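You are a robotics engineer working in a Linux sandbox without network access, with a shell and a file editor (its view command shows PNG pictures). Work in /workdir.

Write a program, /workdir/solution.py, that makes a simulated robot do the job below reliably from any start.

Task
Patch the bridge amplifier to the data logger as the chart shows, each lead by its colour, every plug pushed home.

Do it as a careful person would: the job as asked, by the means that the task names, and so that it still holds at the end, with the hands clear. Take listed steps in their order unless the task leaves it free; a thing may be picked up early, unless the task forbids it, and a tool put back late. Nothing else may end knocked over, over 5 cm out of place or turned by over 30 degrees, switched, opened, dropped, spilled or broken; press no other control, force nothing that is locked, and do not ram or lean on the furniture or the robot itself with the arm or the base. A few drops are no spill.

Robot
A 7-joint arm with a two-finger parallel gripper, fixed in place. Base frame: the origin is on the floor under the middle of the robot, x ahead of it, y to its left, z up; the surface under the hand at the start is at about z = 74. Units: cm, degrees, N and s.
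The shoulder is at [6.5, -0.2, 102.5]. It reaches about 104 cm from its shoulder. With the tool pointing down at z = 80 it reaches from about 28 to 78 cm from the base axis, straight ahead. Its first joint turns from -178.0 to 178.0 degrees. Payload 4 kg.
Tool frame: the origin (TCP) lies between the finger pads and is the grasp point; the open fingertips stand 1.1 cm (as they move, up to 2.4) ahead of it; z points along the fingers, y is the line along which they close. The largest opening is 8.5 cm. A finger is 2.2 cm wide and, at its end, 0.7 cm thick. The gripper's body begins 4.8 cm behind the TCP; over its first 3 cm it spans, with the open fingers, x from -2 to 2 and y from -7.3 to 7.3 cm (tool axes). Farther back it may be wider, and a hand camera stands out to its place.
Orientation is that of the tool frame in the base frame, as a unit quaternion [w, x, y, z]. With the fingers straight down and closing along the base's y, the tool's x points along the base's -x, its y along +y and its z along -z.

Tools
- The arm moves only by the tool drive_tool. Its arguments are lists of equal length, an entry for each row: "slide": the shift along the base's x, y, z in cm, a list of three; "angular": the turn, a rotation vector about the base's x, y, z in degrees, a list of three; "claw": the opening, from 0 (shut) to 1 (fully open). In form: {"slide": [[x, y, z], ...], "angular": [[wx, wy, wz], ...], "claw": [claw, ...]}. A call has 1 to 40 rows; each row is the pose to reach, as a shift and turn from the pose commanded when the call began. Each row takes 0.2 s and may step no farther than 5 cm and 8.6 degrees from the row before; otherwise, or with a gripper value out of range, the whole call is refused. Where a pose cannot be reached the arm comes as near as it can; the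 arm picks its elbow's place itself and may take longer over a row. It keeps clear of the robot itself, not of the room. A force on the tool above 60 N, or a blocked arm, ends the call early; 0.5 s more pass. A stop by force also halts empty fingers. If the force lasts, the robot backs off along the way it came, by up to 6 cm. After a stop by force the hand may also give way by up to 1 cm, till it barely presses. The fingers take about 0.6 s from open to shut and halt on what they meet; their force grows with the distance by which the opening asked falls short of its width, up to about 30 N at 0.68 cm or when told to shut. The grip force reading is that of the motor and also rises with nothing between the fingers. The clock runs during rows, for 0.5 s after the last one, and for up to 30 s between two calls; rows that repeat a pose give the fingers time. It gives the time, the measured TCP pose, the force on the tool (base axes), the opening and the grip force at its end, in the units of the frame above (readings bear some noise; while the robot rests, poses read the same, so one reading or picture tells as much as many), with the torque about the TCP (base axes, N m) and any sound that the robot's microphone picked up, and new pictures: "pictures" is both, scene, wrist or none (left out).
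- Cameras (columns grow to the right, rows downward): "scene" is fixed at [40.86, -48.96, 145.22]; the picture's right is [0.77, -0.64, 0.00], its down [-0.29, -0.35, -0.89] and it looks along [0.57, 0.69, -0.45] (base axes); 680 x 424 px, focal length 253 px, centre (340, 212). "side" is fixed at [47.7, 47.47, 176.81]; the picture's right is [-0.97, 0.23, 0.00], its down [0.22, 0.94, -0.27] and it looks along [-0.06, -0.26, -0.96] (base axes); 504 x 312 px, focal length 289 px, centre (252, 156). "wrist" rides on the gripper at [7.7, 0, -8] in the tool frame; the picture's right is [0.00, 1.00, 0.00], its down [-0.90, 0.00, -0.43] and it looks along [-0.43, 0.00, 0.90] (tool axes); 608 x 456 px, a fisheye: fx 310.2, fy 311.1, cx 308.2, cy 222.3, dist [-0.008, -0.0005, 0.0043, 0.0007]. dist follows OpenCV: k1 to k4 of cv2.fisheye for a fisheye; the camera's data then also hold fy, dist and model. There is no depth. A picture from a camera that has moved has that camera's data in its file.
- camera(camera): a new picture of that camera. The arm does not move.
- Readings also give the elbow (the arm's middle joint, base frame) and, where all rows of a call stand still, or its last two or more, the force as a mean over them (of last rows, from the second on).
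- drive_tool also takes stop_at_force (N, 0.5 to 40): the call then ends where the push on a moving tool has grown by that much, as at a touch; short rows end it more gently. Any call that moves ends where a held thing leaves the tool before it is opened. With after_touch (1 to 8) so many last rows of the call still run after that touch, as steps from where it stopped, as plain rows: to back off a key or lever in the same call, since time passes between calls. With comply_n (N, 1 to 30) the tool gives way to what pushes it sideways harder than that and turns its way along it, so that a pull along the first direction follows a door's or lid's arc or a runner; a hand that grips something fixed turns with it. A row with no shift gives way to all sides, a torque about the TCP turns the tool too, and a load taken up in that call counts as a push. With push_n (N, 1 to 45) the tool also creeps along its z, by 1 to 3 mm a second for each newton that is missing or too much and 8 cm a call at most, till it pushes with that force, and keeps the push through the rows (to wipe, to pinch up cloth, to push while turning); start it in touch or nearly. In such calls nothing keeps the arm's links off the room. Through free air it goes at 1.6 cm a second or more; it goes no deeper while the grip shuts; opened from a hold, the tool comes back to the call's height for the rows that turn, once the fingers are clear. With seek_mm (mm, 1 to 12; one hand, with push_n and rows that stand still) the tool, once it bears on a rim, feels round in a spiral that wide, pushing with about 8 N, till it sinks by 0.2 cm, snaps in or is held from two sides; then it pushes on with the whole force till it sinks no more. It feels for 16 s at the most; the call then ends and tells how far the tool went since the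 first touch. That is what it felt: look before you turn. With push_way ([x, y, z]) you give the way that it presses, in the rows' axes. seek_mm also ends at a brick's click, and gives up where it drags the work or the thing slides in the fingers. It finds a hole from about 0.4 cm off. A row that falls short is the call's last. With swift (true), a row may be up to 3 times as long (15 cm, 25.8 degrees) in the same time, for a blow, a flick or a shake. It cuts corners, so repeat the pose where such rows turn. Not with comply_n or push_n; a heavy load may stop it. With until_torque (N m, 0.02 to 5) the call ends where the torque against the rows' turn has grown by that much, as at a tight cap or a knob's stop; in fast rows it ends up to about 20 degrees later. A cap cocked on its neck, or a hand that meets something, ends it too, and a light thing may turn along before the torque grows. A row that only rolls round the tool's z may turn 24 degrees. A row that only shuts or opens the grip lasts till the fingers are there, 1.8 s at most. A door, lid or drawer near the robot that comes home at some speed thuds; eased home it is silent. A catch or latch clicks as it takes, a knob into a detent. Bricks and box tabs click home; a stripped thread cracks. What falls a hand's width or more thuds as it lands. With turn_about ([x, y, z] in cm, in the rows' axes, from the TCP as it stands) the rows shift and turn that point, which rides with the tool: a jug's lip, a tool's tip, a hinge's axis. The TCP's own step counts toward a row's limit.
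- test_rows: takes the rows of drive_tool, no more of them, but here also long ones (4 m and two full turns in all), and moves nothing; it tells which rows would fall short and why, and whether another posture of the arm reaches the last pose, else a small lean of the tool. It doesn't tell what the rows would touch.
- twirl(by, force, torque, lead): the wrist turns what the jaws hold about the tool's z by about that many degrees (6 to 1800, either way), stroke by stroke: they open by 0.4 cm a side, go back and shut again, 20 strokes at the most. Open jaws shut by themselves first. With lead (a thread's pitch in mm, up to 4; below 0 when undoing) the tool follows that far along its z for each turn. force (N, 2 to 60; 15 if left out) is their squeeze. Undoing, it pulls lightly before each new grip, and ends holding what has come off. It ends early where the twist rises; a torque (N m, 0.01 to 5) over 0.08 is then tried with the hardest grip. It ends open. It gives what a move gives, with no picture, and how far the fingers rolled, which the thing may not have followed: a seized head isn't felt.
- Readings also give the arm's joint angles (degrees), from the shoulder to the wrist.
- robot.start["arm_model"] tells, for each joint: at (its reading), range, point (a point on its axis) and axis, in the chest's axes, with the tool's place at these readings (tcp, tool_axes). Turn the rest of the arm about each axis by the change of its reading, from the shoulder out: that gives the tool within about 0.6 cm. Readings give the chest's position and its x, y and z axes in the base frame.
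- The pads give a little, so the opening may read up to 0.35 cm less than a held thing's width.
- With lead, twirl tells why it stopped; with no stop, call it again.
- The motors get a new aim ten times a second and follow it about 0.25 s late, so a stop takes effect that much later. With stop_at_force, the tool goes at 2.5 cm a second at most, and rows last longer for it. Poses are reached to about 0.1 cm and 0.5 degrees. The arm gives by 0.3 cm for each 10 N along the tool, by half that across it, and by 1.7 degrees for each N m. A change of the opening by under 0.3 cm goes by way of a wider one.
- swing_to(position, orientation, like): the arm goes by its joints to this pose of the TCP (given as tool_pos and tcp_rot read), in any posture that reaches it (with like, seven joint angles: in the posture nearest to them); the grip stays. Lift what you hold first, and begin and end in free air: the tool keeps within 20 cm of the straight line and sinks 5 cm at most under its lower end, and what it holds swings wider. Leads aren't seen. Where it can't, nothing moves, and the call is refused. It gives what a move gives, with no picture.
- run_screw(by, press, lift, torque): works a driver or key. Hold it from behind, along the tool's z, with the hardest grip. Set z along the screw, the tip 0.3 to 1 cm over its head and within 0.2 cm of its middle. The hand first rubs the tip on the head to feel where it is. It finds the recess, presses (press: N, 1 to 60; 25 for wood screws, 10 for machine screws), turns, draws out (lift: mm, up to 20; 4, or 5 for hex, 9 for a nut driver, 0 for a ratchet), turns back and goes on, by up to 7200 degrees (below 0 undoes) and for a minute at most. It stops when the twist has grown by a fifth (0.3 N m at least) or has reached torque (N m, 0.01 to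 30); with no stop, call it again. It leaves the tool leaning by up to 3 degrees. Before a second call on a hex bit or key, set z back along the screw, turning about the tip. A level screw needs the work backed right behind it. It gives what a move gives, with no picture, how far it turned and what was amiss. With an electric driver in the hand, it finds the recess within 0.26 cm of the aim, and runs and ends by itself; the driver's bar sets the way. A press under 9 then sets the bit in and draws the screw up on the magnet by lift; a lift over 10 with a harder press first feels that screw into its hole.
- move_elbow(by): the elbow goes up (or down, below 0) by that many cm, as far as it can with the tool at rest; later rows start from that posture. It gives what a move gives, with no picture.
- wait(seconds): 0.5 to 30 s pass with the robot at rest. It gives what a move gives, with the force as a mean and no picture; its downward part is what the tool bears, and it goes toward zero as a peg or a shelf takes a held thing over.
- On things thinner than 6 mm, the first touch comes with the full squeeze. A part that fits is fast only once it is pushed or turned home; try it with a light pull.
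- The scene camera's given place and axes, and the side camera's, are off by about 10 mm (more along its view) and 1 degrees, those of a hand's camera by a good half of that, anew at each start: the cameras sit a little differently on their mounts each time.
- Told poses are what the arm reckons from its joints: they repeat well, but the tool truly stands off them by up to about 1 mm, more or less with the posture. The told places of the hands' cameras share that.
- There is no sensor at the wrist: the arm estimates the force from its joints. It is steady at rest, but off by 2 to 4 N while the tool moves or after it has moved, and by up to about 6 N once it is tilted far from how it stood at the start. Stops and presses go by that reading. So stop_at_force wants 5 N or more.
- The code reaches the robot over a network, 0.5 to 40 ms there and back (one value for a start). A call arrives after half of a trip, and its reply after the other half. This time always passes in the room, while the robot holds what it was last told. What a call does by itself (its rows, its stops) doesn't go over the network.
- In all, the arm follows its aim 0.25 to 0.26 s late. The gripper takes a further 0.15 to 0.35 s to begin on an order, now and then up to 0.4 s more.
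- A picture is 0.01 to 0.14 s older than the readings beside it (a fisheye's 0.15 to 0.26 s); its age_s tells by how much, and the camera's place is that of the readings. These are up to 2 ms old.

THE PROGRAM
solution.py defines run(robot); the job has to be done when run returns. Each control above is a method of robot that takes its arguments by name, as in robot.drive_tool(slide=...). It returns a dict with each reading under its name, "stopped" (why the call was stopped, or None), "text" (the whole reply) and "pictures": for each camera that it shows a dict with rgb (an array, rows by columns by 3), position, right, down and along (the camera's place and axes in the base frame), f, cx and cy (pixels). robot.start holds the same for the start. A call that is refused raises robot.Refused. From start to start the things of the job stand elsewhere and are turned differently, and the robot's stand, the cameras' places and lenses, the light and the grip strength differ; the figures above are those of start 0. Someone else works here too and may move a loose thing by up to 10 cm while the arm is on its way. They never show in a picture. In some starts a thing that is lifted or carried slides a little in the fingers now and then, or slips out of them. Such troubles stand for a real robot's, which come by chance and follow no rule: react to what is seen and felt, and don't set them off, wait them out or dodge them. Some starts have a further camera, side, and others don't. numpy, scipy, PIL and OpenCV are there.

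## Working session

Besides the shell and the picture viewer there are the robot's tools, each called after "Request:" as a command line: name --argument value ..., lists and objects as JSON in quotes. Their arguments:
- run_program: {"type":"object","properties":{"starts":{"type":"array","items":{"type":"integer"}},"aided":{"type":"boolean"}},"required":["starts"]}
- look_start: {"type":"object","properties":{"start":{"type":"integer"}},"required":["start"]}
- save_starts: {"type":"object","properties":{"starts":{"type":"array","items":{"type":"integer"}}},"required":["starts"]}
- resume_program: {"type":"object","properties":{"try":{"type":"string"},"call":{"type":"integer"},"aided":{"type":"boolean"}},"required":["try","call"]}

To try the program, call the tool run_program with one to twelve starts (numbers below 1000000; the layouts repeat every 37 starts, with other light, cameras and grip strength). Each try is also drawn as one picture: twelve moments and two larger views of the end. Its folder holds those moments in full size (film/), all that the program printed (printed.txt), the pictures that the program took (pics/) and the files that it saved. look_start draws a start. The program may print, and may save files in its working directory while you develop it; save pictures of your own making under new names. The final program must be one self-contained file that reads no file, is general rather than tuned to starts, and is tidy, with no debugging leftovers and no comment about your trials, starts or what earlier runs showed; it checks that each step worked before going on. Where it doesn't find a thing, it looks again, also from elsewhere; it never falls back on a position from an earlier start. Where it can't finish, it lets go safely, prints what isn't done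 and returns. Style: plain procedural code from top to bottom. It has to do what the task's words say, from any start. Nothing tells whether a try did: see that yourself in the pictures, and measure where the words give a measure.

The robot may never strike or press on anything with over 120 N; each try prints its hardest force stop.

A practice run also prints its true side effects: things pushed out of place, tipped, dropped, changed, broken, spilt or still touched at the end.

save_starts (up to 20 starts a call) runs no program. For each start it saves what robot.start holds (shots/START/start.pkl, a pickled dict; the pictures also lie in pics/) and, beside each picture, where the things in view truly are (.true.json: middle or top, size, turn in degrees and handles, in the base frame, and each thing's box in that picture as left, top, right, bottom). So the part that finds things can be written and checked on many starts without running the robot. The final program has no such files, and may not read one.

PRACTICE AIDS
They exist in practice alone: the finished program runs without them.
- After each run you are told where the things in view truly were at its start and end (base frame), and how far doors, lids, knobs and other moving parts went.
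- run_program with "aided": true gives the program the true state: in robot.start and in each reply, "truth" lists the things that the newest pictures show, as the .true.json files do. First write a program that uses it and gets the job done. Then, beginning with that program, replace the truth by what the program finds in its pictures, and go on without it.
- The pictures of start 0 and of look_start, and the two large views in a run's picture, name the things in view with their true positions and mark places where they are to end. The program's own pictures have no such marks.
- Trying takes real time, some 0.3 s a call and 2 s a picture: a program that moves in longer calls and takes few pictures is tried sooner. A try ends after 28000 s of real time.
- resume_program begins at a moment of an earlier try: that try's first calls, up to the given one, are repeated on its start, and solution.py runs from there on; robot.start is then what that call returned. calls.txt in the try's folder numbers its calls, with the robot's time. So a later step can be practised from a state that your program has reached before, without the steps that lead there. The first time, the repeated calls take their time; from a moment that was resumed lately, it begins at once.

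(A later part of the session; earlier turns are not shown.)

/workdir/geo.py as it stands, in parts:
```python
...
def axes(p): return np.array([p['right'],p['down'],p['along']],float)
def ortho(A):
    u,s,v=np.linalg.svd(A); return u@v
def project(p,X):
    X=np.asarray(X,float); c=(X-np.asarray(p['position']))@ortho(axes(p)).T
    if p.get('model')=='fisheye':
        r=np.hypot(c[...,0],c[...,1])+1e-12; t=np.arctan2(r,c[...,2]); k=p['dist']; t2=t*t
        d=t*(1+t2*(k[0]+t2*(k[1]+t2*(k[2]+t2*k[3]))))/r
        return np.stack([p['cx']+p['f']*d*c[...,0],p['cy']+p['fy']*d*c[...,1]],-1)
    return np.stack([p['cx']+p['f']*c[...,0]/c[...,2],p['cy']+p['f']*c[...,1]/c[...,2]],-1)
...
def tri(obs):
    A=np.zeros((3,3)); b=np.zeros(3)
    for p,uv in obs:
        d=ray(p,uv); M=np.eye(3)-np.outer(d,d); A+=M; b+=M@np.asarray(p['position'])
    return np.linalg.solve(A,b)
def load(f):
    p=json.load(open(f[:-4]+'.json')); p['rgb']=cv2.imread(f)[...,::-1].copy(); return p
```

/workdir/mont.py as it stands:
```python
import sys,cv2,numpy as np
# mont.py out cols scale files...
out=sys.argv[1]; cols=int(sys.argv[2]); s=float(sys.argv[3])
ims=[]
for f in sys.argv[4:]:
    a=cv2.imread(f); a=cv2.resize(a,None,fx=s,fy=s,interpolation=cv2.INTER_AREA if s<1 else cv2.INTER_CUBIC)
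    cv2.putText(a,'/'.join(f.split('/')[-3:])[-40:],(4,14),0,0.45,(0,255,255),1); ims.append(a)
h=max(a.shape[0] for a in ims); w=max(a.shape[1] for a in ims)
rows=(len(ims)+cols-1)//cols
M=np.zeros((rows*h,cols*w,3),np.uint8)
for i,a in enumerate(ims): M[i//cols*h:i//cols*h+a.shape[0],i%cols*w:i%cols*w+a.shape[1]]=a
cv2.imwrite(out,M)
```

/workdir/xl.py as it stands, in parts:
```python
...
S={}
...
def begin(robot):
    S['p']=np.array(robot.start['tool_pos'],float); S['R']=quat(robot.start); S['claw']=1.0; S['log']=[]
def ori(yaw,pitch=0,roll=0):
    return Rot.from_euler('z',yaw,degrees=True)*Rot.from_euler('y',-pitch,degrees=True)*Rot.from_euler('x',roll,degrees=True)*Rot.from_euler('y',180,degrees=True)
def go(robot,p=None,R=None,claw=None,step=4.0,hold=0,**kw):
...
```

View /workdir/v/a.png

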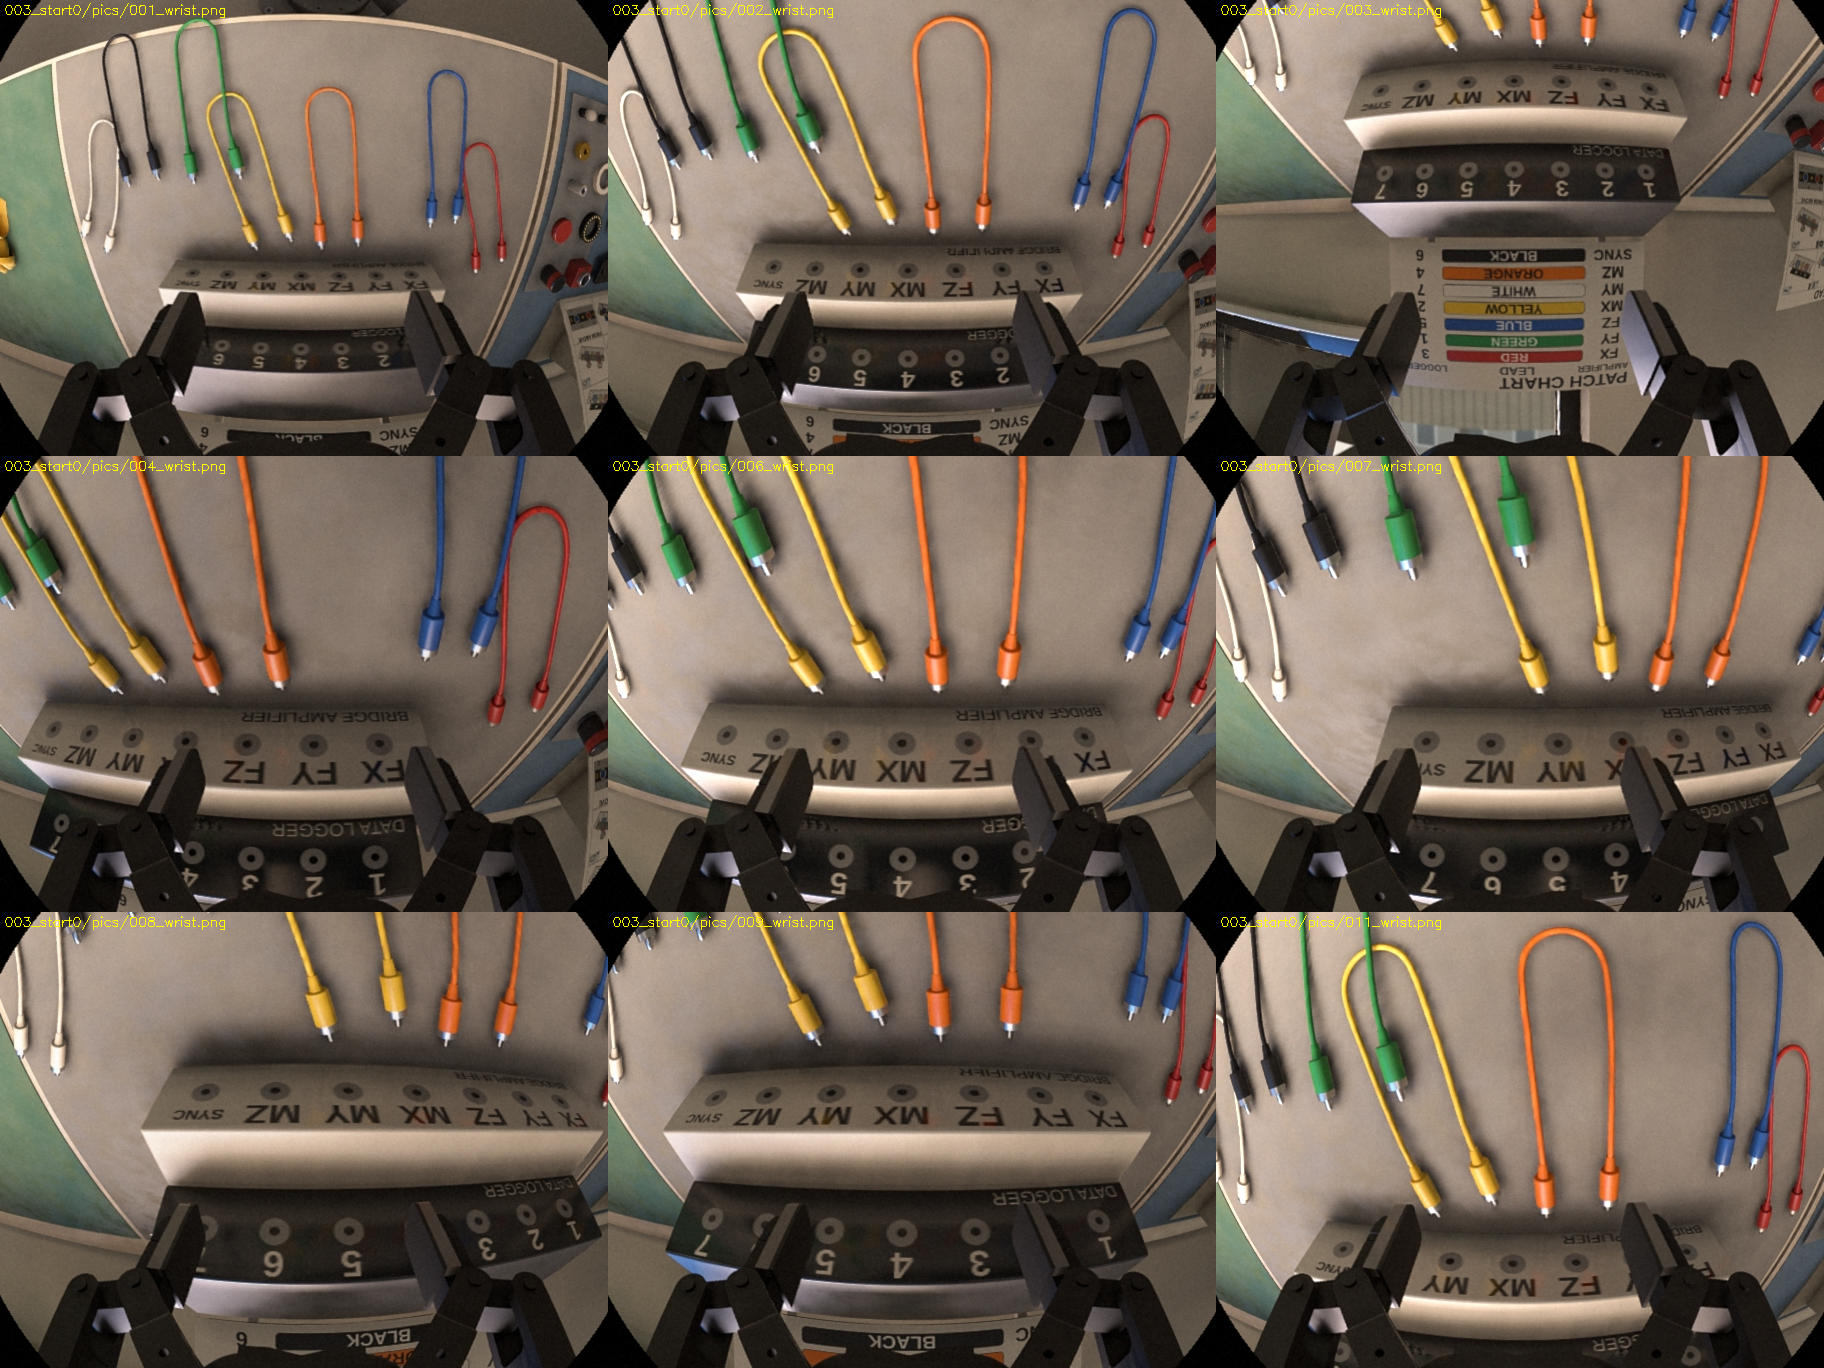

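View /workdir/v/b.png

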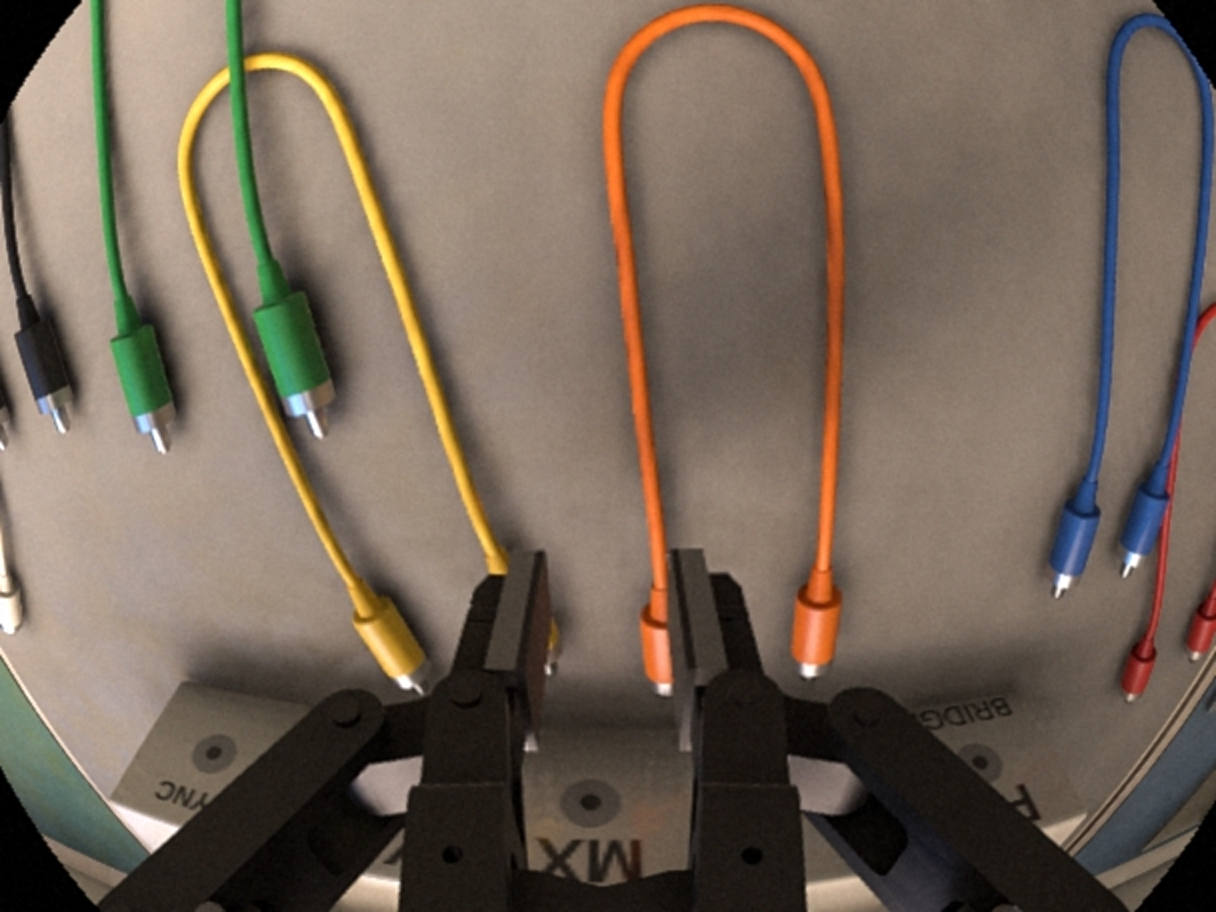

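```bash
cd /workdir; cat > ba0.py <<'E'
from geo import *
from scipy.optimize import least_squares
from scipy import ndimage as ni
R='runs/003_start0/pics/'
off={'001':(0,0),'002':(608,0),'003':(1216,0),'004':(0,456),'006':(608,456),'007':(1216,456),'008':(0,912),'009':(608,912),'011':(1216,912)}
# index 0..6 amp FX.., 7..13 logger 1..7
O={'002':{0:(1044,268),1:(1002,269),2:(957,271),3:(909,271),4:(860,271),5:(815,270),6:(773,268),8:(1000,356),9:(955,358),10:(908,359),11:(861,358),12:(817,355)},
'003':{0:(1649,89),1:(1607,85),2:(1562,82),3:(1514,81),4:(1467,82),5:(1423,86),6:(1382,91),7:(1647,171),8:(1606,170),9:(1561,169),10:(1514,169),11:(1468,170),12:(1424,171),13:(1384,173)},
'004':{0:(379,743),1:(313,745),2:(247,744),3:(186,741),4:(133,737),5:(89,733),6:(54,729),7:(374,857),8:(313,860),9:(251,858),10:(192,852)},
'006':{0:(1084,736),1:(1030,740),2:(969,743),3:(902,744),4:(836,742),5:(775,739),6:(723,734),8:(1024,852),9:(965,857),10:(902,859),11:(841,856)},
'007':{0:(1763,730),1:(1725,734),2:(1677,738),3:(1621,742),4:(1557,743),5:(1491,743),6:(1427,741),10:(1616,854),11:(1555,859),12:(1493,859),13:(1432,855)},
'008':{0:(559,1103),1:(522,1099),2:(474,1096),3:(415,1093),4:(347,1091),5:(275,1091),6:(205,1092),7:(565,1209),8:(527,1214),9:(478,1220),11:(348,1231),12:(275,1231)},
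'009':{0:(1095,1098),1:(1040,1095),2:(974,1093),3:(902,1092),4:(831,1093),5:(767,1095),6:(715,1098),7:(1098,1221),9:(974,1230),10:(902,1233),11:(830,1231),13:(712,1219)},
'011':{2:(1576,1263),3:(1512,1264),4:(1450,1261),6:(1343,1250)}}
obs=[]
for k,d in O.items():
    p=load(R+k+'_wrist.png'); g=p['rgb'].astype(float).mean(2)
    b=ni.gaussian_filter(g,3.5)-ni.gaussian_filter(g,1.8)
    for i,uv in d.items():
        u,v=uv[0]-off[k][0],uv[1]-off[k][1]
        w=b[v-3:v+4,u-3:u+4]; j,m=np.unravel_index(w.argmax(),w.shape); v+=j-3;u+=m-3
        du=.5*(b[v,u-1]-b[v,u+1])/(b[v,u-1]-2*b[v,u]+b[v,u+1]); dv=.5*(b[v-1,u]-b[v+1,u])/(b[v-1,u]-2*b[v,u]+b[v+1,u])
        obs.append((p,i,np.array([u+du,v+dv])))
def corr(p,x):
    q=dict(p); A=ortho(axes(p)); q['position']=np.array(p['position'])+x[:3]@A
    B=Rot.from_rotvec(x[3:6]).as_matrix()@A; q['right'],q['down'],q['along']=B; return q
X0=np.array([tri([(p,uv) for p,j,uv in obs if j==i]) for i in range(14)])
def res(x):
    X=x[6:].reshape(-1,3)
    return np.r_[np.concatenate([project(corr(p,x),X[i])-uv for p,i,uv in obs]),x[:3]/0.5*.3,x[3:6]/.01*.3]
s=least_squares(res,np.r_[np.zeros(6),X0.ravel()],loss='soft_l1')
print(s.x[:3],np.degrees(s.x[3:6]),np.sqrt(np.mean(s.fun**2)))
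X=s.x[6:].reshape(-1,3); print(X.round(2))
l=X[0]-X[6]+X[7]-X[13]; l[2]=0; l/=np.linalg.norm(l); n=np.array([l[1],-l[0],0]); print(np.degrees(np.arctan2(n[1],n[0])))
print(np.c_[(X-X[3])@n,(X-X[3])@l,X[:,2]].round(2))
C=np.linalg.inv(s.jac.T@s.jac)*np.mean(s.fun**2); print(np.sqrt(np.diag(C))[:9])
pickle.dump((s.x[:6],X,n,l),open('ba0.pkl','wb'))
# face rectifications
out=[]
for k in ['009','006','003']:
  p=corr(load(R+k+'_wrist.png'),s.x)
  for c in (X[10],X[3]):
    a,b=np.meshgrid(np.arange(18,-18,-.025),np.arange(4,-4,-.025))
    uv=project(p,c+a[...,None]*l+b[...,None]*np.array([0,0,1.])).astype('f4')
    out.append(cv2.remap(p['rgb'],uv[...,0],uv[...,1],cv2.INTER_CUBIC))
cv2.imwrite('v/a.png',np.vstack(out[:4])[...,::-1])
E
python3 ba0.py
```

```text
[ 0.12271017 -0.12599532 -1.34946125] [-1.31529541 -0.02970663 -0.55696639] 0.9816656265982701
[[36.23 45.68 77.97]
 [39.48 42.45 77.98]
 [42.72 39.23 77.99]
 [46.   36.03 77.94]
 [49.25 32.82 77.91]
 [52.5  29.56 77.92]
 [55.79 26.33 77.9 ]
 [40.12 49.58 84.69]
 [43.39 46.42 84.66]
 [46.62 43.21 84.67]
 [50.24 40.2  84.53]
 [53.34 36.84 84.59]
 [56.52 33.47 84.63]
 [60.2  30.31 84.51]]
45.742416974297946
[[ 9.000e-02  1.373e+01  7.797e+01]
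 [ 5.000e-02  9.150e+00  7.798e+01]
 [-0.000e+00  4.580e+00  7.799e+01]
 [ 0.000e+00  0.000e+00  7.794e+01]
 [-3.000e-02 -4.580e+00  7.791e+01]
 [-1.000e-01 -9.180e+00  7.792e+01]
 [-1.200e-01 -1.378e+01  7.790e+01]
 [ 5.600e+00  1.366e+01  8.469e+01]
 [ 5.620e+00  9.110e+00  8.466e+01]
 [ 5.570e+00  4.560e+00  8.467e+01]
 [ 5.940e+00 -1.300e-01  8.453e+01]
 [ 5.700e+00 -4.700e+00  8.459e+01]
 [ 5.510e+00 -9.320e+00  8.463e+01]
 [ 5.810e+00 -1.417e+01  8.451e+01]]
[1.62708427e+00 2.36922683e-01 8.64337691e-02 2.95849901e-03
 3.10339677e-03 1.61418198e-03 1.17085375e+00 1.15604062e+00
 2.31327983e-01]
```

View /workdir/v/a.png

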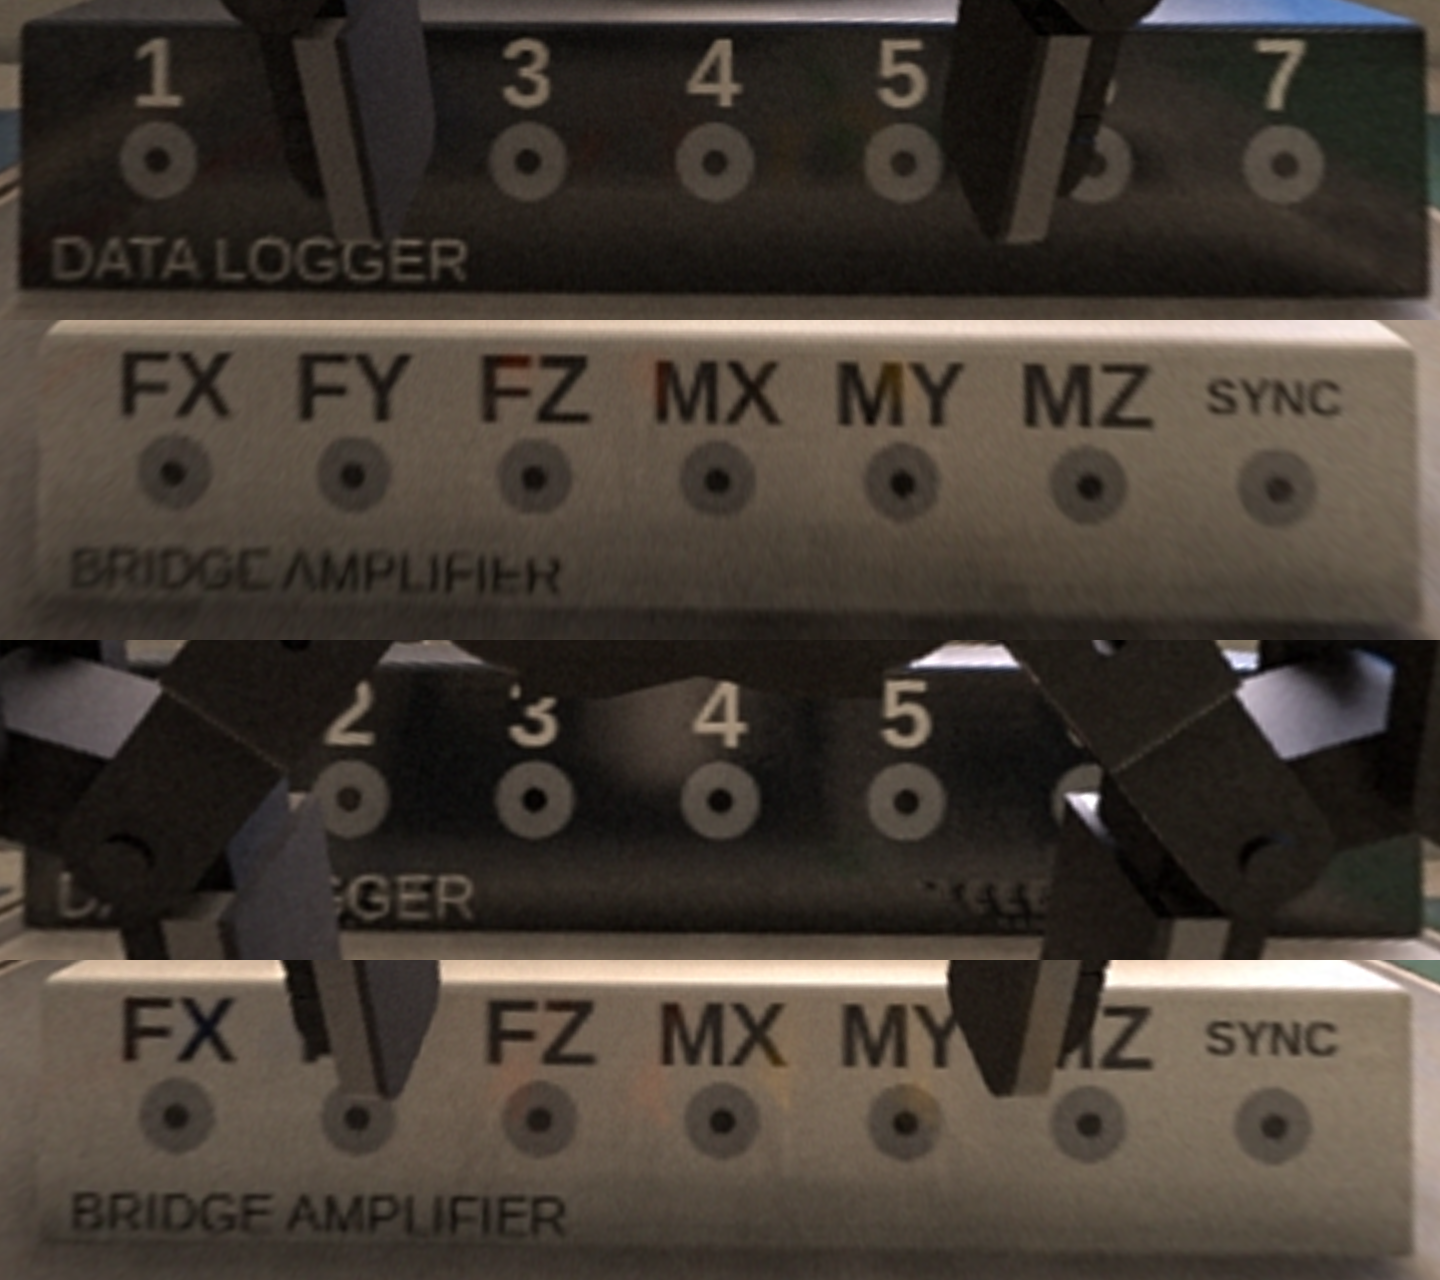

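```bash
cd /workdir; cat xl.py > solution.py; cat >> solution.py <<'E'
def run(robot):
    begin(robot)
    c=np.array([45.5,35.5,0.]); psi=45.5; n=np.array([np.cos(np.radians(psi)),np.sin(np.radians(psi)),0]); l=np.array([-n[1],n[0],0]); Z=np.array([0,0,1.])
    r=go(robot,c-15*n+110*Z,ori(psi,20))
    q=r['joint angles']; like=list(q); like[4]=q[4]-180; like[5]=-q[5]; like[6]=q[6]-180
    print(q,like)
    try:
        r=robot.swing_to(position=r['tool_pos'],orientation=r['tcp_rot'],like=like); print(r['text'])
    except robot.Refused as e: print('refused',e)
    for (a,b,z,y,p,ro) in [(-8,0,100,0,45,0),(-4,0,96,0,25,0),(-5,8,90,-35,20,0),(-5,-8,90,35,20,0),(-2,0,92,0,0,0),(-3,0,92,50,0,0),(-3,0,92,-50,0,0),(-4,6,88,0,15,0),(-4,-6,88,0,15,0),(-10,0,86,0,35,0),(-4,0,94,0,20,20),(-4,0,94,0,20,-20),(-5,0,81,0,0,0),(0,0,87,0,0,0)]:
        go(robot,c+a*n+b*l+z*Z,ori(psi+y,p,ro),hold=3,pictures='wrist')
    go(robot,c-15*n+90*Z,ori(psi))
    for y in (80,160,80,0,-80,-160,-80,0):
        go(robot,R=ori(psi+y))
    pickle.dump(S['log'],open('log.pkl','wb'))
E
```

```text
(no output)
```

Request:
run_program --starts '[0]' --aided true

```text
start 0: the program ran to its end; ended at 76 s after 25 calls; force stops 0; side effects: none; picture: runs/004_start0/film.png
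truly, at the start (base frame, cm): red lead middle [22.5, 46.1, 74.3]; red plug middle [24.6, 56.0, 74.7], turned 156.0 degrees; red plug middle [28.8, 54.2, 74.7], turned 154.0 degrees; green lead middle [37.8, 12.0, 74.5]; green plug middle [41.8, 21.5, 74.7], turned 146.0 degrees; green plug middle [46.1, 17.9, 74.7], turned 140.0 degrees; blue lead middle [21.7, 35.9, 74.3]; blue plug middle [26.6, 44.6, 74.7], turned 139.0 degrees; blue plug middle [29.5, 42.4, 74.7], turned 142.0 degrees; yellow lead middle [40.9, 21.3, 74.3]; yellow plug middle [43.6, 31.1, 74.7], turned 151.0 degrees; yellow plug middle [47.7, 28.9, 74.7], turned 152.0 degrees; white lead middle [55.7, 8.6, 74.3]; white plug middle [64.1, 14.8, 74.7], turned 103.0 degrees; white plug middle [65.1, 10.3, 74.7], turned 103.0 degrees; orange lead middle [33.5, 28.5, 74.3]
truly, at the end (base frame, cm): red lead middle [22.5, 46.1, 74.3]; red plug middle [24.6, 56.0, 74.7], turned 156.0 degrees; red plug middle [28.8, 54.2, 74.7], turned 154.0 degrees; green lead middle [37.8, 12.0, 74.5]; green plug middle [41.8, 21.5, 74.7], turned 146.0 degrees; green plug middle [46.1, 17.9, 74.7], turned 140.0 degrees; blue lead middle [21.7, 35.9, 74.3]; blue plug middle [26.6, 44.6, 74.7], turned 139.0 degrees; blue plug middle [29.5, 42.4, 74.7], turned 142.0 degrees; yellow lead middle [40.9, 21.3, 74.3]; yellow plug middle [43.6, 31.1, 74.7], turned 151.0 degrees; yellow plug middle [47.7, 28.9, 74.7], turned 152.0 degrees; white lead middle [55.7, 8.6, 74.3]; white plug middle [64.1, 14.8, 74.7], turned 103.0 degrees; white plug middle [65.1, 10.3, 74.7], turned 103.0 degrees; orange lead middle [33.5, 28.5, 74.3]
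.0, 0.0], [0.0, 1.0, 0.0], [0.0, 0.0, 1.0]]
--go [34.99 24.8  90.  ] real 1.8 time_s: 65.0 | tool_pos: [35.0, 24.74, 89.96] | tcp_rot: [-0.002, -0.387, 0.922, 0.001] | wrist_force: [3.3, -1.0, -2.3] | wrist_torque: [0.14, 0.47, 0.06] | grip_width: 8.53 | finger_force: 0.1 | joint angles: [-7.2, 47.5, -80.1, 109.7, -129.5, -69.7, -45.8] | elbow: [36.2, -4.91, 131.4] | joints allow a turn about the tool's z of: [170.0, -240.0] | chest position: [-0.01, -0.01, 102.47] | chest axes: [[1.0, 0.0, 0.0], [0.0, 1.0, 0.0], [0.0, 0.0, 1.0]]
--go [34.99 24.8  90.  ] real 1.4 time_s: 67.7 | tool_pos: [35.0, 24.71, 89.97] | tcp_rot: [0.001, 0.298, 0.955, 0.002] | wrist_force: [0.7, -1.1, -1.2] | wrist_torque: [0.05, 0.03, 0.06] | grip_width: 8.53 | finger_force: 0.1 | joint angles: [-0.8, 33.5, -60.2, 110.4, -144.7, -56.5, -110.5] | elbow: [28.8, -1.2, 137.91] | joints allow a turn about the tool's z of: [90.0, -320.0] | chest position: [-0.0, -0.01, 102.47] | chest axes: [[1.0, 0.0, -0.0001], [0.0, 1.0, 0.0], [0.0001, 0.0, 1.0]]
--go [34.99 24.8  90.  ] real 1.8 time_s: 70.5 | tool_pos: [34.99, 24.7, 90.0] | tcp_rot: [0.0, 0.841, 0.541, 0.0] | wrist_force: [1.1, -1.8, -1.8] | wrist_torque: [0.26, 0.17, 0.01] | grip_width: 8.53 | finger_force: 0.1 | joint angles: [12.3, 25.3, -37.9, 110.5, -160.2, -50.8, -174.9] | elbow: [23.41, 3.1, 140.7] | joints allow a turn about the tool's z of: [10.0, -360.0] | chest position: [-0.01, -0.01, 102.47] | chest axes: [[1.0, 0.0, 0.0], [0.0, 1.0, 0.0], [0.0, 0.0, 1.0]]
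--go [34.99 24.8  90.  ] real 1.3 time_s: 73.3 | tool_pos: [34.98, 24.72, 90.01] | tcp_rot: [0.0, 0.297, 0.955, 0.001] | wrist_force: [-0.3, -1.6, -2.0] | wrist_torque: [0.22, -0.11, 0.08] | grip_width: 8.53 | finger_force: 0.0 | joint angles: [-0.3, 33.2, -59.3, 110.2, -145.6, -56.4, -109.6] | elbow: [28.6, -1.0, 137.99] | joints allow a turn about the tool's z of: [90.0, -320.0] | chest position: [-0.01, -0.01, 102.47] | chest axes: [[1.0, 0.0, 0.0], [0.0, 1.0, 0.0], [0.0, 0.0, 1.0]]
--go [34.99 24.8  90.  ] real 1.9 time_s: 76.0 | tool_pos: [34.98, 24.78, 89.92] | tcp_rot: [-0.001, -0.386, 0.923, 0.001] | wrist_force: [1.0, -1.4, -0.2] | wrist_torque: [0.22, 0.11, 0.18] | grip_width: 8.53 | finger_force: 0.1 | joint angles: [-7.1, 47.0, -79.4, 109.8, -129.9, -69.0, -45.4] | elbow: [35.99, -4.8, 131.7] | joints allow a turn about the tool's z of: [170.0, -240.0] | chest position: [-0.01, -0.01, 102.47] | chest axes: [[1.0, 0.0, 0.0], [0.0, 1.0, 0.0], [0.0, 0.0, 1.0]]
```

```bash
cd /workdir; R=runs/004_start0; head -16 $R/printed.txt | cut -c1-200;  grep -e '--go' $R/printed.txt | sed -e 's/wrist_force.*joint angles/q/' -e 's/| chest.*//' | cut -c1-300; ls $R/pics | tr '\n' ' '
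```

```text
--go [ 34.99  24.8  110.  ] real 2.5 time_s: 4.4 | tool_pos: [34.98, 24.72, 109.98] | tcp_rot: [0.159, -0.381, 0.908, 0.068] | wrist_force: [-1.0, -1.0, -0.4] | wrist_torque: [0.14, -0.23, 0.14] | gri
[-33.7, 34.4, -114.0, 102.9, 43.3, 76.5, 141.1] [-33.7, 34.4, -114.0, 102.9, -136.7, -76.5, -38.900000000000006]
time_s: 19.8
tool_pos: [34.99, 24.7, 109.97]
tcp_rot: [0.16, -0.381, 0.908, 0.067]
wrist_force: [1.2, 0.9, -3.0]
wrist_torque: [0.11, 0.08, 0.08]
grip_width: 8.53
finger_force: 0.1
joint angles: [-34.9, 33.1, -113.6, 103.2, -137.8, -75.2, -37.8]
elbow: [23.6, -14.09, 138.0]
chest position: [-0.01, -0.01, 102.47]
chest axes: [[1.0, 0.0, 0.0], [0.0, 1.0, 0.0], [0.0, 0.0, 1.0]]
--go [ 39.89  29.79 100.  ] real 3.6 time_s: 22.2 | tool_pos: [39.88, 29.7, 100.02] | tcp_rot: [0.353, -0.359, 0.851, 0.15] | wrist_force: [1.1, -2.6, -2.3] | mean force: [1.17, -1.72, -2.32] | wrist_
--go [42.7  32.65 96.  ] real 2.3 time_s: 24.1 | tool_pos: [42.69, 32.56, 95.97] | tcp_rot: [0.198, -0.378, 0.901, 0.084] | wrist_force: [0.8, 1.1, -2.1] | mean force: [1.24, 1.14, -1.71] | wrist_torq
--go [36.29 37.54 90.  ] real 2.8 time_s: 26.3 | tool_pos: [36.24, 37.47, 90.02] | tcp_rot: [0.172, -0.09, 0.981, 0.016] | wrist_force: [1.0, -0.4, -3.9] | mean force: [0.9, -1.08, -3.19] | wrist_torq
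--go [ 34.99  24.8  110.  ] real 2.5 time_s: 4.4 | tool_pos: [34.98, 24.72, 109.98] | tcp_rot: [0.159, -0.381, 0.908, 0.068] | q: [-33.7, 34.4, -114.0, 102.9, 43.3, 76.5, 141.1] | elbow: [24.6, -14.12, 137.5] | joints allow a turn about the tool's z of: [360.0, -60.0] 
--go [ 39.89  29.79 100.  ] real 3.6 time_s: 22.2 | tool_pos: [39.88, 29.7, 100.02] | tcp_rot: [0.353, -0.359, 0.851, 0.15] | q: [-34.0, 25.0, -90.0, 132.6, -84.5, -24.5, -84.4] | elbow: [19.59, -10.59, 140.91] | joints allow a turn about the tool's z of: [90.0, -360.0] 
--go [42.7  32.65 96.  ] real 2.3 time_s: 24.1 | tool_pos: [42.69, 32.56, 95.97] | tcp_rot: [0.198, -0.378, 0.901, 0.084] | q: [-10.7, 38.9, -79.4, 110.5, -117.9, -49.6, -49.8] | elbow: [31.3, -5.91, 135.61] | joints allow a turn about the tool's z of: [170.0, -230.0] 
--go [36.29 37.54 90.  ] real 2.8 time_s: 26.3 | tool_pos: [36.24, 37.47, 90.02] | tcp_rot: [0.172, -0.09, 0.981, 0.016] | q: [24.9, 36.4, -53.9, 106.9, -120.2, -55.8, -98.2] | elbow: [28.59, 9.6, 136.69] | joints allow a turn about the tool's z of: [120.0, -280.0] 
--go [47.7  26.33 90.  ] real 3.1 time_s: 29.3 | tool_pos: [47.65, 26.23, 89.95] | tcp_rot: [0.131, -0.637, 0.751, 0.115] | q: [-21.7, 67.8, -94.0, 102.4, -112.5, -68.8, -0.7] | elbow: [41.5, -15.39, 119.02] | joints allow a turn about the tool's z of: [220.0, -180.0] 
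--go [44.1  34.07 92.  ] real 2.4 time_s: 31.6 | tool_pos: [44.05, 33.95, 92.0] | tcp_rot: [0.001, -0.388, 0.921, 0.002] | q: [6.0, 57.3, -78.2, 83.1, -124.1, -83.7, -38.1] | elbow: [40.99, 2.6, 125.68] | joints allow a turn about the tool's z of: [170.0, -220.0] 
--go [43.4  33.36 92.  ] real 3.0 time_s: 34.1 | tool_pos: [43.42, 33.26, 91.98] | tcp_rot: [0.001, 0.741, -0.671, -0.001] | q: [4.6, 62.6, -87.1, 84.8, -117.7, -89.9, 7.0] | elbow: [42.98, 1.81, 122.39] | joints allow a turn about the tool's z of: [220.0, -170.0] 
--go [43.4  33.36 92.  ] real 3.1 time_s: 37.9 | tool_pos: [43.38, 33.26, 91.95] | tcp_rot: [0.002, 0.037, 0.999, 0.002] | q: [6.6, 51.0, -69.5, 85.4, -131.5, -76.9, -84.2] | elbow: [38.2, 2.8, 129.4] | joints allow a turn about the tool's z of: [120.0, -270.0] 
--go [38.42 36.85 88.  ] real 3.2 time_s: 40.4 | tool_pos: [38.4, 36.79, 87.99] | tcp_rot: [0.12, -0.383, 0.915, 0.052] | q: [5.5, 52.3, -76.1, 107.0, -110.6, -60.9, -61.6] | elbow: [38.91, 2.11, 128.7] | joints allow a turn about the tool's z of: [160.0, -240.0] 
--go [46.98 28.44 88.  ] real 2.4 time_s: 42.4 | tool_pos: [47.0, 28.35, 87.95] | tcp_rot: [0.119, -0.383, 0.915, 0.052] | q: [-10.8, 55.6, -78.9, 105.1, -111.1, -61.4, -44.5] | elbow: [39.61, -7.5, 126.81] | joints allow a turn about the tool's z of: [180.0, -220.0] 
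--go [38.49 28.37 86.  ] real 3.1 time_s: 44.5 | tool_pos: [38.47, 28.3, 86.01] | tcp_rot: [0.275, -0.368, 0.88, 0.118] | q: [-12.2, 53.7, -79.4, 138.7, -66.8, -53.2, -97.0] | elbow: [38.6, -8.1, 127.91] | joints allow a turn about the tool's z of: [90.0, -360.0] 
--go [42.7  32.65 94.  ] real 3.3 time_s: 46.9 | tool_pos: [42.68, 32.61, 93.96] | tcp_rot: [0.092, -0.404, 0.882, 0.224] | q: [-19.0, 63.5, -94.6, 103.6, -120.6, -60.1, -34.9] | elbow: [40.93, -13.32, 121.8] | joints allow a turn about the tool's z of: [180.0, -220.0] 
--go [42.7  32.65 94.  ] real 2.9 time_s: 49.3 | tool_pos: [42.68, 32.54, 94.02] | tcp_rot: [0.221, -0.348, 0.906, -0.092] | q: [11.5, 42.2, -71.6, 106.7, -107.0, -73.3, -67.7] | elbow: [33.52, 4.58, 133.99] | joints allow a turn about the tool's z of: [120.0, -240.0] 
--go [42.   31.93 81.  ] real 2.2 time_s: 51.2 | tool_pos: [41.99, 31.84, 80.95] | tcp_rot: [0.0, -0.388, 0.921, 0.001] | q: [4.6, 63.4, -71.4, 96.4, -116.1, -70.5, -46.2] | elbow: [43.31, 2.01, 121.9] | joints allow a turn about the tool's z of: [170.0, -230.0] 
--go [45.5 35.5 87. ] real 2.2 time_s: 52.8 | tool_pos: [45.49, 35.42, 86.96] | tcp_rot: [0.0, -0.388, 0.921, 0.001] | q: [8.6, 61.8, -74.0, 82.2, -120.7, -79.8, -38.2] | elbow: [42.49, 4.5, 122.9] | joints allow a turn about the tool's z of: [170.0, -220.0] 
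--go [34.99 24.8  90.  ] real 0.7 time_s: 54.1 | tool_pos: [34.98, 24.7, 90.02] | tcp_rot: [0.003, -0.388, 0.922, 0.0] | q: [-7.8, 50.1, -83.7, 110.3, -126.6, -72.3, -48.7] | elbow: [37.41, -5.4, 129.99] | joints allow a turn about the tool's z of: [170.0, -240.0] 
--go [34.99 24.8  90.  ] real 1.3 time_s: 56.8 | tool_pos: [34.97, 24.73, 89.97] | tcp_rot: [0.001, 0.889, -0.458, -0.001] | q: [-6.6, 64.4, -98.1, 109.8, -116.9, -88.4, 20.7] | elbow: [43.31, -5.6, 121.17] | joints allow a turn about the tool's z of: [250.0, -160.0] 
--go [34.99 24.8  90.  ] real 1.9 time_s: 59.5 | tool_pos: [35.01, 24.72, 89.97] | tcp_rot: [0.001, 0.975, 0.222, 0.001] | q: [-4.1, 72.8, -106.5, 110.0, -112.0, -99.0, 95.6] | elbow: [45.8, -4.2, 115.51] | joints allow a turn about the tool's z of: [330.0, -80.0] 
--go [34.99 24.8  90.  ] real 1.3 time_s: 62.3 | tool_pos: [34.99, 24.76, 89.95] | tcp_rot: [0.002, 0.889, -0.459, 0.002] | q: [-6.9, 61.1, -94.7, 109.8, -118.7, -84.8, 22.6] | elbow: [42.09, -5.62, 123.38] | joints allow a turn about the tool's z of: [250.0, -160.0] 
--go [34.99 24.8  90.  ] real 1.8 time_s: 65.0 | tool_pos: [35.0, 24.74, 89.96] | tcp_rot: [-0.002, -0.387, 0.922, 0.001] | q: [-7.2, 47.5, -80.1, 109.7, -129.5, -69.7, -45.8] | elbow: [36.2, -4.91, 131.4] | joints allow a turn about the tool's z of: [170.0, -240.0] 
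--go [34.99 24.8  90.  ] real 1.4 time_s: 67.7 | tool_pos: [35.0, 24.71, 89.97] | tcp_rot: [0.001, 0.298, 0.955, 0.002] | q: [-0.8, 33.5, -60.2, 110.4, -144.7, -56.5, -110.5] | elbow: [28.8, -1.2, 137.91] | joints allow a turn about the tool's z of: [90.0, -320.0] 
--go [34.99 24.8  90.  ] real 1.8 time_s: 70.5 | tool_pos: [34.99, 24.7, 90.0] | tcp_rot: [0.0, 0.841, 0.541, 0.0] | q: [12.3, 25.3, -37.9, 110.5, -160.2, -50.8, -174.9] | elbow: [23.41, 3.1, 140.7] | joints allow a turn about the tool's z of: [10.0, -360.0] 
--go [34.99 24.8  90.  ] real 1.3 time_s: 73.3 | tool_pos: [34.98, 24.72, 90.01] | tcp_rot: [0.0, 0.297, 0.955, 0.001] | q: [-0.3, 33.2, -59.3, 110.2, -145.6, -56.4, -109.6] | elbow: [28.6, -1.0, 137.99] | joints allow a turn about the tool's z of: [90.0, -320.0] 
--go [34.99 24.8  90.  ] real 1.9 time_s: 76.0 | tool_pos: [34.98, 24.78, 89.92] | tcp_rot: [-0.001, -0.386, 0.923, 0.001] | q: [-7.1, 47.0, -79.4, 109.8, -129.9, -69.0, -45.4] | elbow: [35.99, -4.8, 131.7] | joints allow a turn about the tool's z of: [170.0, -240.0] 
000_scene.json 000_scene.png 000_side.json 000_side.png 000_wrist.json 000_wrist.png 004_wrist.json 004_wrist.png 005_wrist.json 005_wrist.png 006_wrist.json 006_wrist.png 008_wrist.json 008_wrist.png 009_wrist.json 009_wrist.png 011_wrist.json 011_wrist.png 012_wrist.json 012_wrist.png 014_wrist.json 014_wrist.png 015_wrist.json 015_wrist.png 016_wrist.json 016_wrist.png 018_wrist.json 018_wrist.png 019_wrist.json 019_wrist.png 020_wrist.json 020_wrist.png 022_wrist.json 022_wrist.png 
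```

View /workdir/runs/004_start0/film.png

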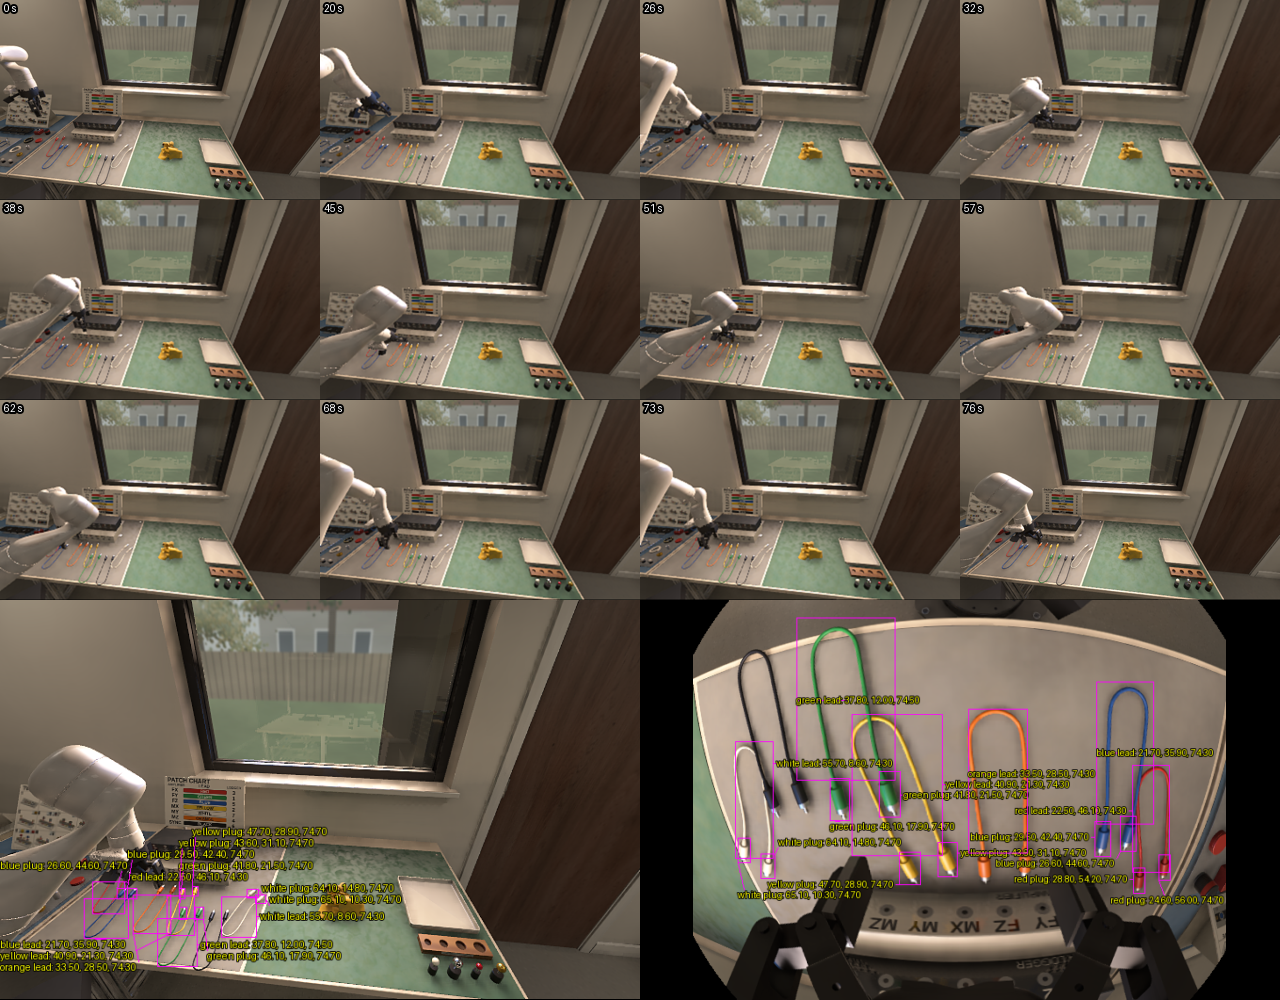

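```bash
cd /workdir; cat > ba1.py <<'E'
from geo import *
import glob
from scipy.optimize import least_squares
np.set_printoptions(suppress=True,precision=3,linewidth=150)
P=[load(f) for f in sorted(glob.glob('runs/004_start0/pics/0*_wrist.png'))[1:]]
def corr(p,x):
    q=dict(p); A=ortho(axes(p)); q['position']=np.array(p['position'])+x[:3]@A
    B=Rot.from_rotvec(x[3:6]).as_matrix()@A; q['right'],q['down'],q['along']=B; return q
_,X,n,l=pickle.load(open('ba0.pkl','rb')); Z=np.array([0,0,1.])
st=0.05
a,b=np.meshgrid(np.arange(-22,23)*st,np.arange(-22,23)*st); r=np.hypot(a,b)
def T(ring): 
    t=np.where(r<.3,0.05,np.where(r<.95,ring[0],ring[1])).astype('f4'); return cv2.GaussianBlur(t,(0,0),1.2)
TT=[T((.3,.5)),T((.4,.1))]
def meas(p,c,kind,rad):
    m=22+int(rad/st); a,b=np.meshgrid(np.arange(-m,m+1)*st,np.arange(-m,m+1)*st)
    uv=project(p,c+a[...,None]*l+b[...,None]*Z).astype('f4')
    g=cv2.remap(p['rgb'].astype('f4').mean(2),uv[...,0],uv[...,1],cv2.INTER_LINEAR)
    s=cv2.matchTemplate(g,TT[kind],cv2.TM_CCOEFF_NORMED); j,i=np.unravel_index(s.argmax(),s.shape)
    if not(0<i<s.shape[1]-1 and 0<j<s.shape[0]-1): return None,0
    di=.5*(s[j,i-1]-s[j,i+1])/(s[j,i-1]-2*s[j,i]+s[j,i+1]); dj=.5*(s[j-1,i]-s[j+1,i])/(s[j-1,i]-2*s[j,i]+s[j+1,i])
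    return project(p,c+(i+di+22-m)*st*l+(j+dj+22-m)*st*Z),s[j,i]
x=np.zeros(6)
for rad in (1.5,.6,.3):
    obs=[]
    for k,p in enumerate(P):
        for i in range(14):
            uv,sc=meas(corr(p,x),X[i],i//7,rad)
            if sc>.8: obs.append((k,i,uv))
    K=np.array([o[0] for o in obs]); I=np.array([o[1] for o in obs]); UV=np.array([o[2] for o in obs])
    def res(v):
        Y=v[6:].reshape(-1,3)
        return np.r_[np.concatenate([(project(corr(p,v),Y[I[K==k]])-UV[K==k]).ravel() for k,p in enumerate(P)]),v[:3]/0.5*.3,v[3:6]/.01*.3]
    s=least_squares(res,np.r_[x,X.ravel()],loss='soft_l1',f_scale=.5)
    x=s.x[:6]; X=s.x[6:].reshape(-1,3)
    print(len(obs),x[:3],np.degrees(x[3:]),np.sqrt(np.mean(s.fun**2)))
    l=X[0]-X[6]+X[7]-X[13]; l[2]=0; l/=np.linalg.norm(l); n=np.array([l[1],-l[0],0])
print(np.degrees(np.arctan2(n[1],n[0])),X[3]);print(np.c_[(X-X[3])@n,(X-X[3])@l,X[:,2]])
for k,p in enumerate(P):
    e=project(corr(p,x),X[I[K==k]])-UV[K==k]; print(k,len(e),e.mean(0),e.std(0))
C=np.linalg.inv(s.jac.T@s.jac)*np.mean(s.fun**2); print(np.sqrt(np.diag(C))[:9])
pickle.dump((x,X,n,l),open('ba1.pkl','wb'))
E
python3 ba1.py; python3 mont.py v/a.png 4 0.75 runs/004_start0/pics/0{04,05,06,08,09,11,12,14,15,16,20,22}_wrist.png
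```

```text
131 [ 0.253 -0.39  -0.503] [-0.451  0.025 -0.66 ] 1.8716367058416044
169 [ 0.267 -0.407 -0.505] [-0.381  0.054 -0.663] 0.23267381507695337
169 [ 0.267 -0.407 -0.505] [-0.382  0.053 -0.663] 0.231550087031602
44.96654824487107 [46.397 36.558 77.399]
[[  0.005  13.756  77.398]
 [  0.009   9.159  77.393]
 [  0.007   4.577  77.394]
 [  0.      0.     77.399]
 [  0.008  -4.589  77.389]
 [  0.006  -9.181  77.385]
 [  0.007 -13.754  77.381]
 [  5.515  13.77   84.202]
 [  5.526   9.19   84.196]
 [  5.52    4.584  84.212]
 [  5.507  -0.007  84.219]
 [  5.51   -4.603  84.224]
 [  5.48   -9.179  84.242]
 [  5.513 -13.795  84.204]]
0 14 [-0.006 -0.269] [0.073 0.114]
1 14 [-0.268  0.146] [0.107 0.071]
2 12 [ 0.072 -0.089] [0.097 0.145]
3 13 [0.05  0.411] [0.127 0.169]
4 12 [-0.221 -0.03 ] [0.144 0.139]
5 13 [ 0.071 -0.013] [0.122 0.186]
6 13 [0.107 0.148] [0.247 0.47 ]
7 12 [-0.2    0.059] [0.213 0.099]
8 12 [-0.103  0.01 ] [0.088 0.124]
9 11 [ 0.081 -0.201] [0.174 0.12 ]
10 13 [0.199 0.08 ] [0.105 0.092]
11 13 [0.006 0.046] [0.118 0.088]
12 5 [-0.163 -0.096] [0.227 0.059]
13 12 [ 0.249 -0.2  ] [0.19  0.128]
[0.014 0.012 0.008 0.    0.001 0.    0.009 0.018 0.019]
```

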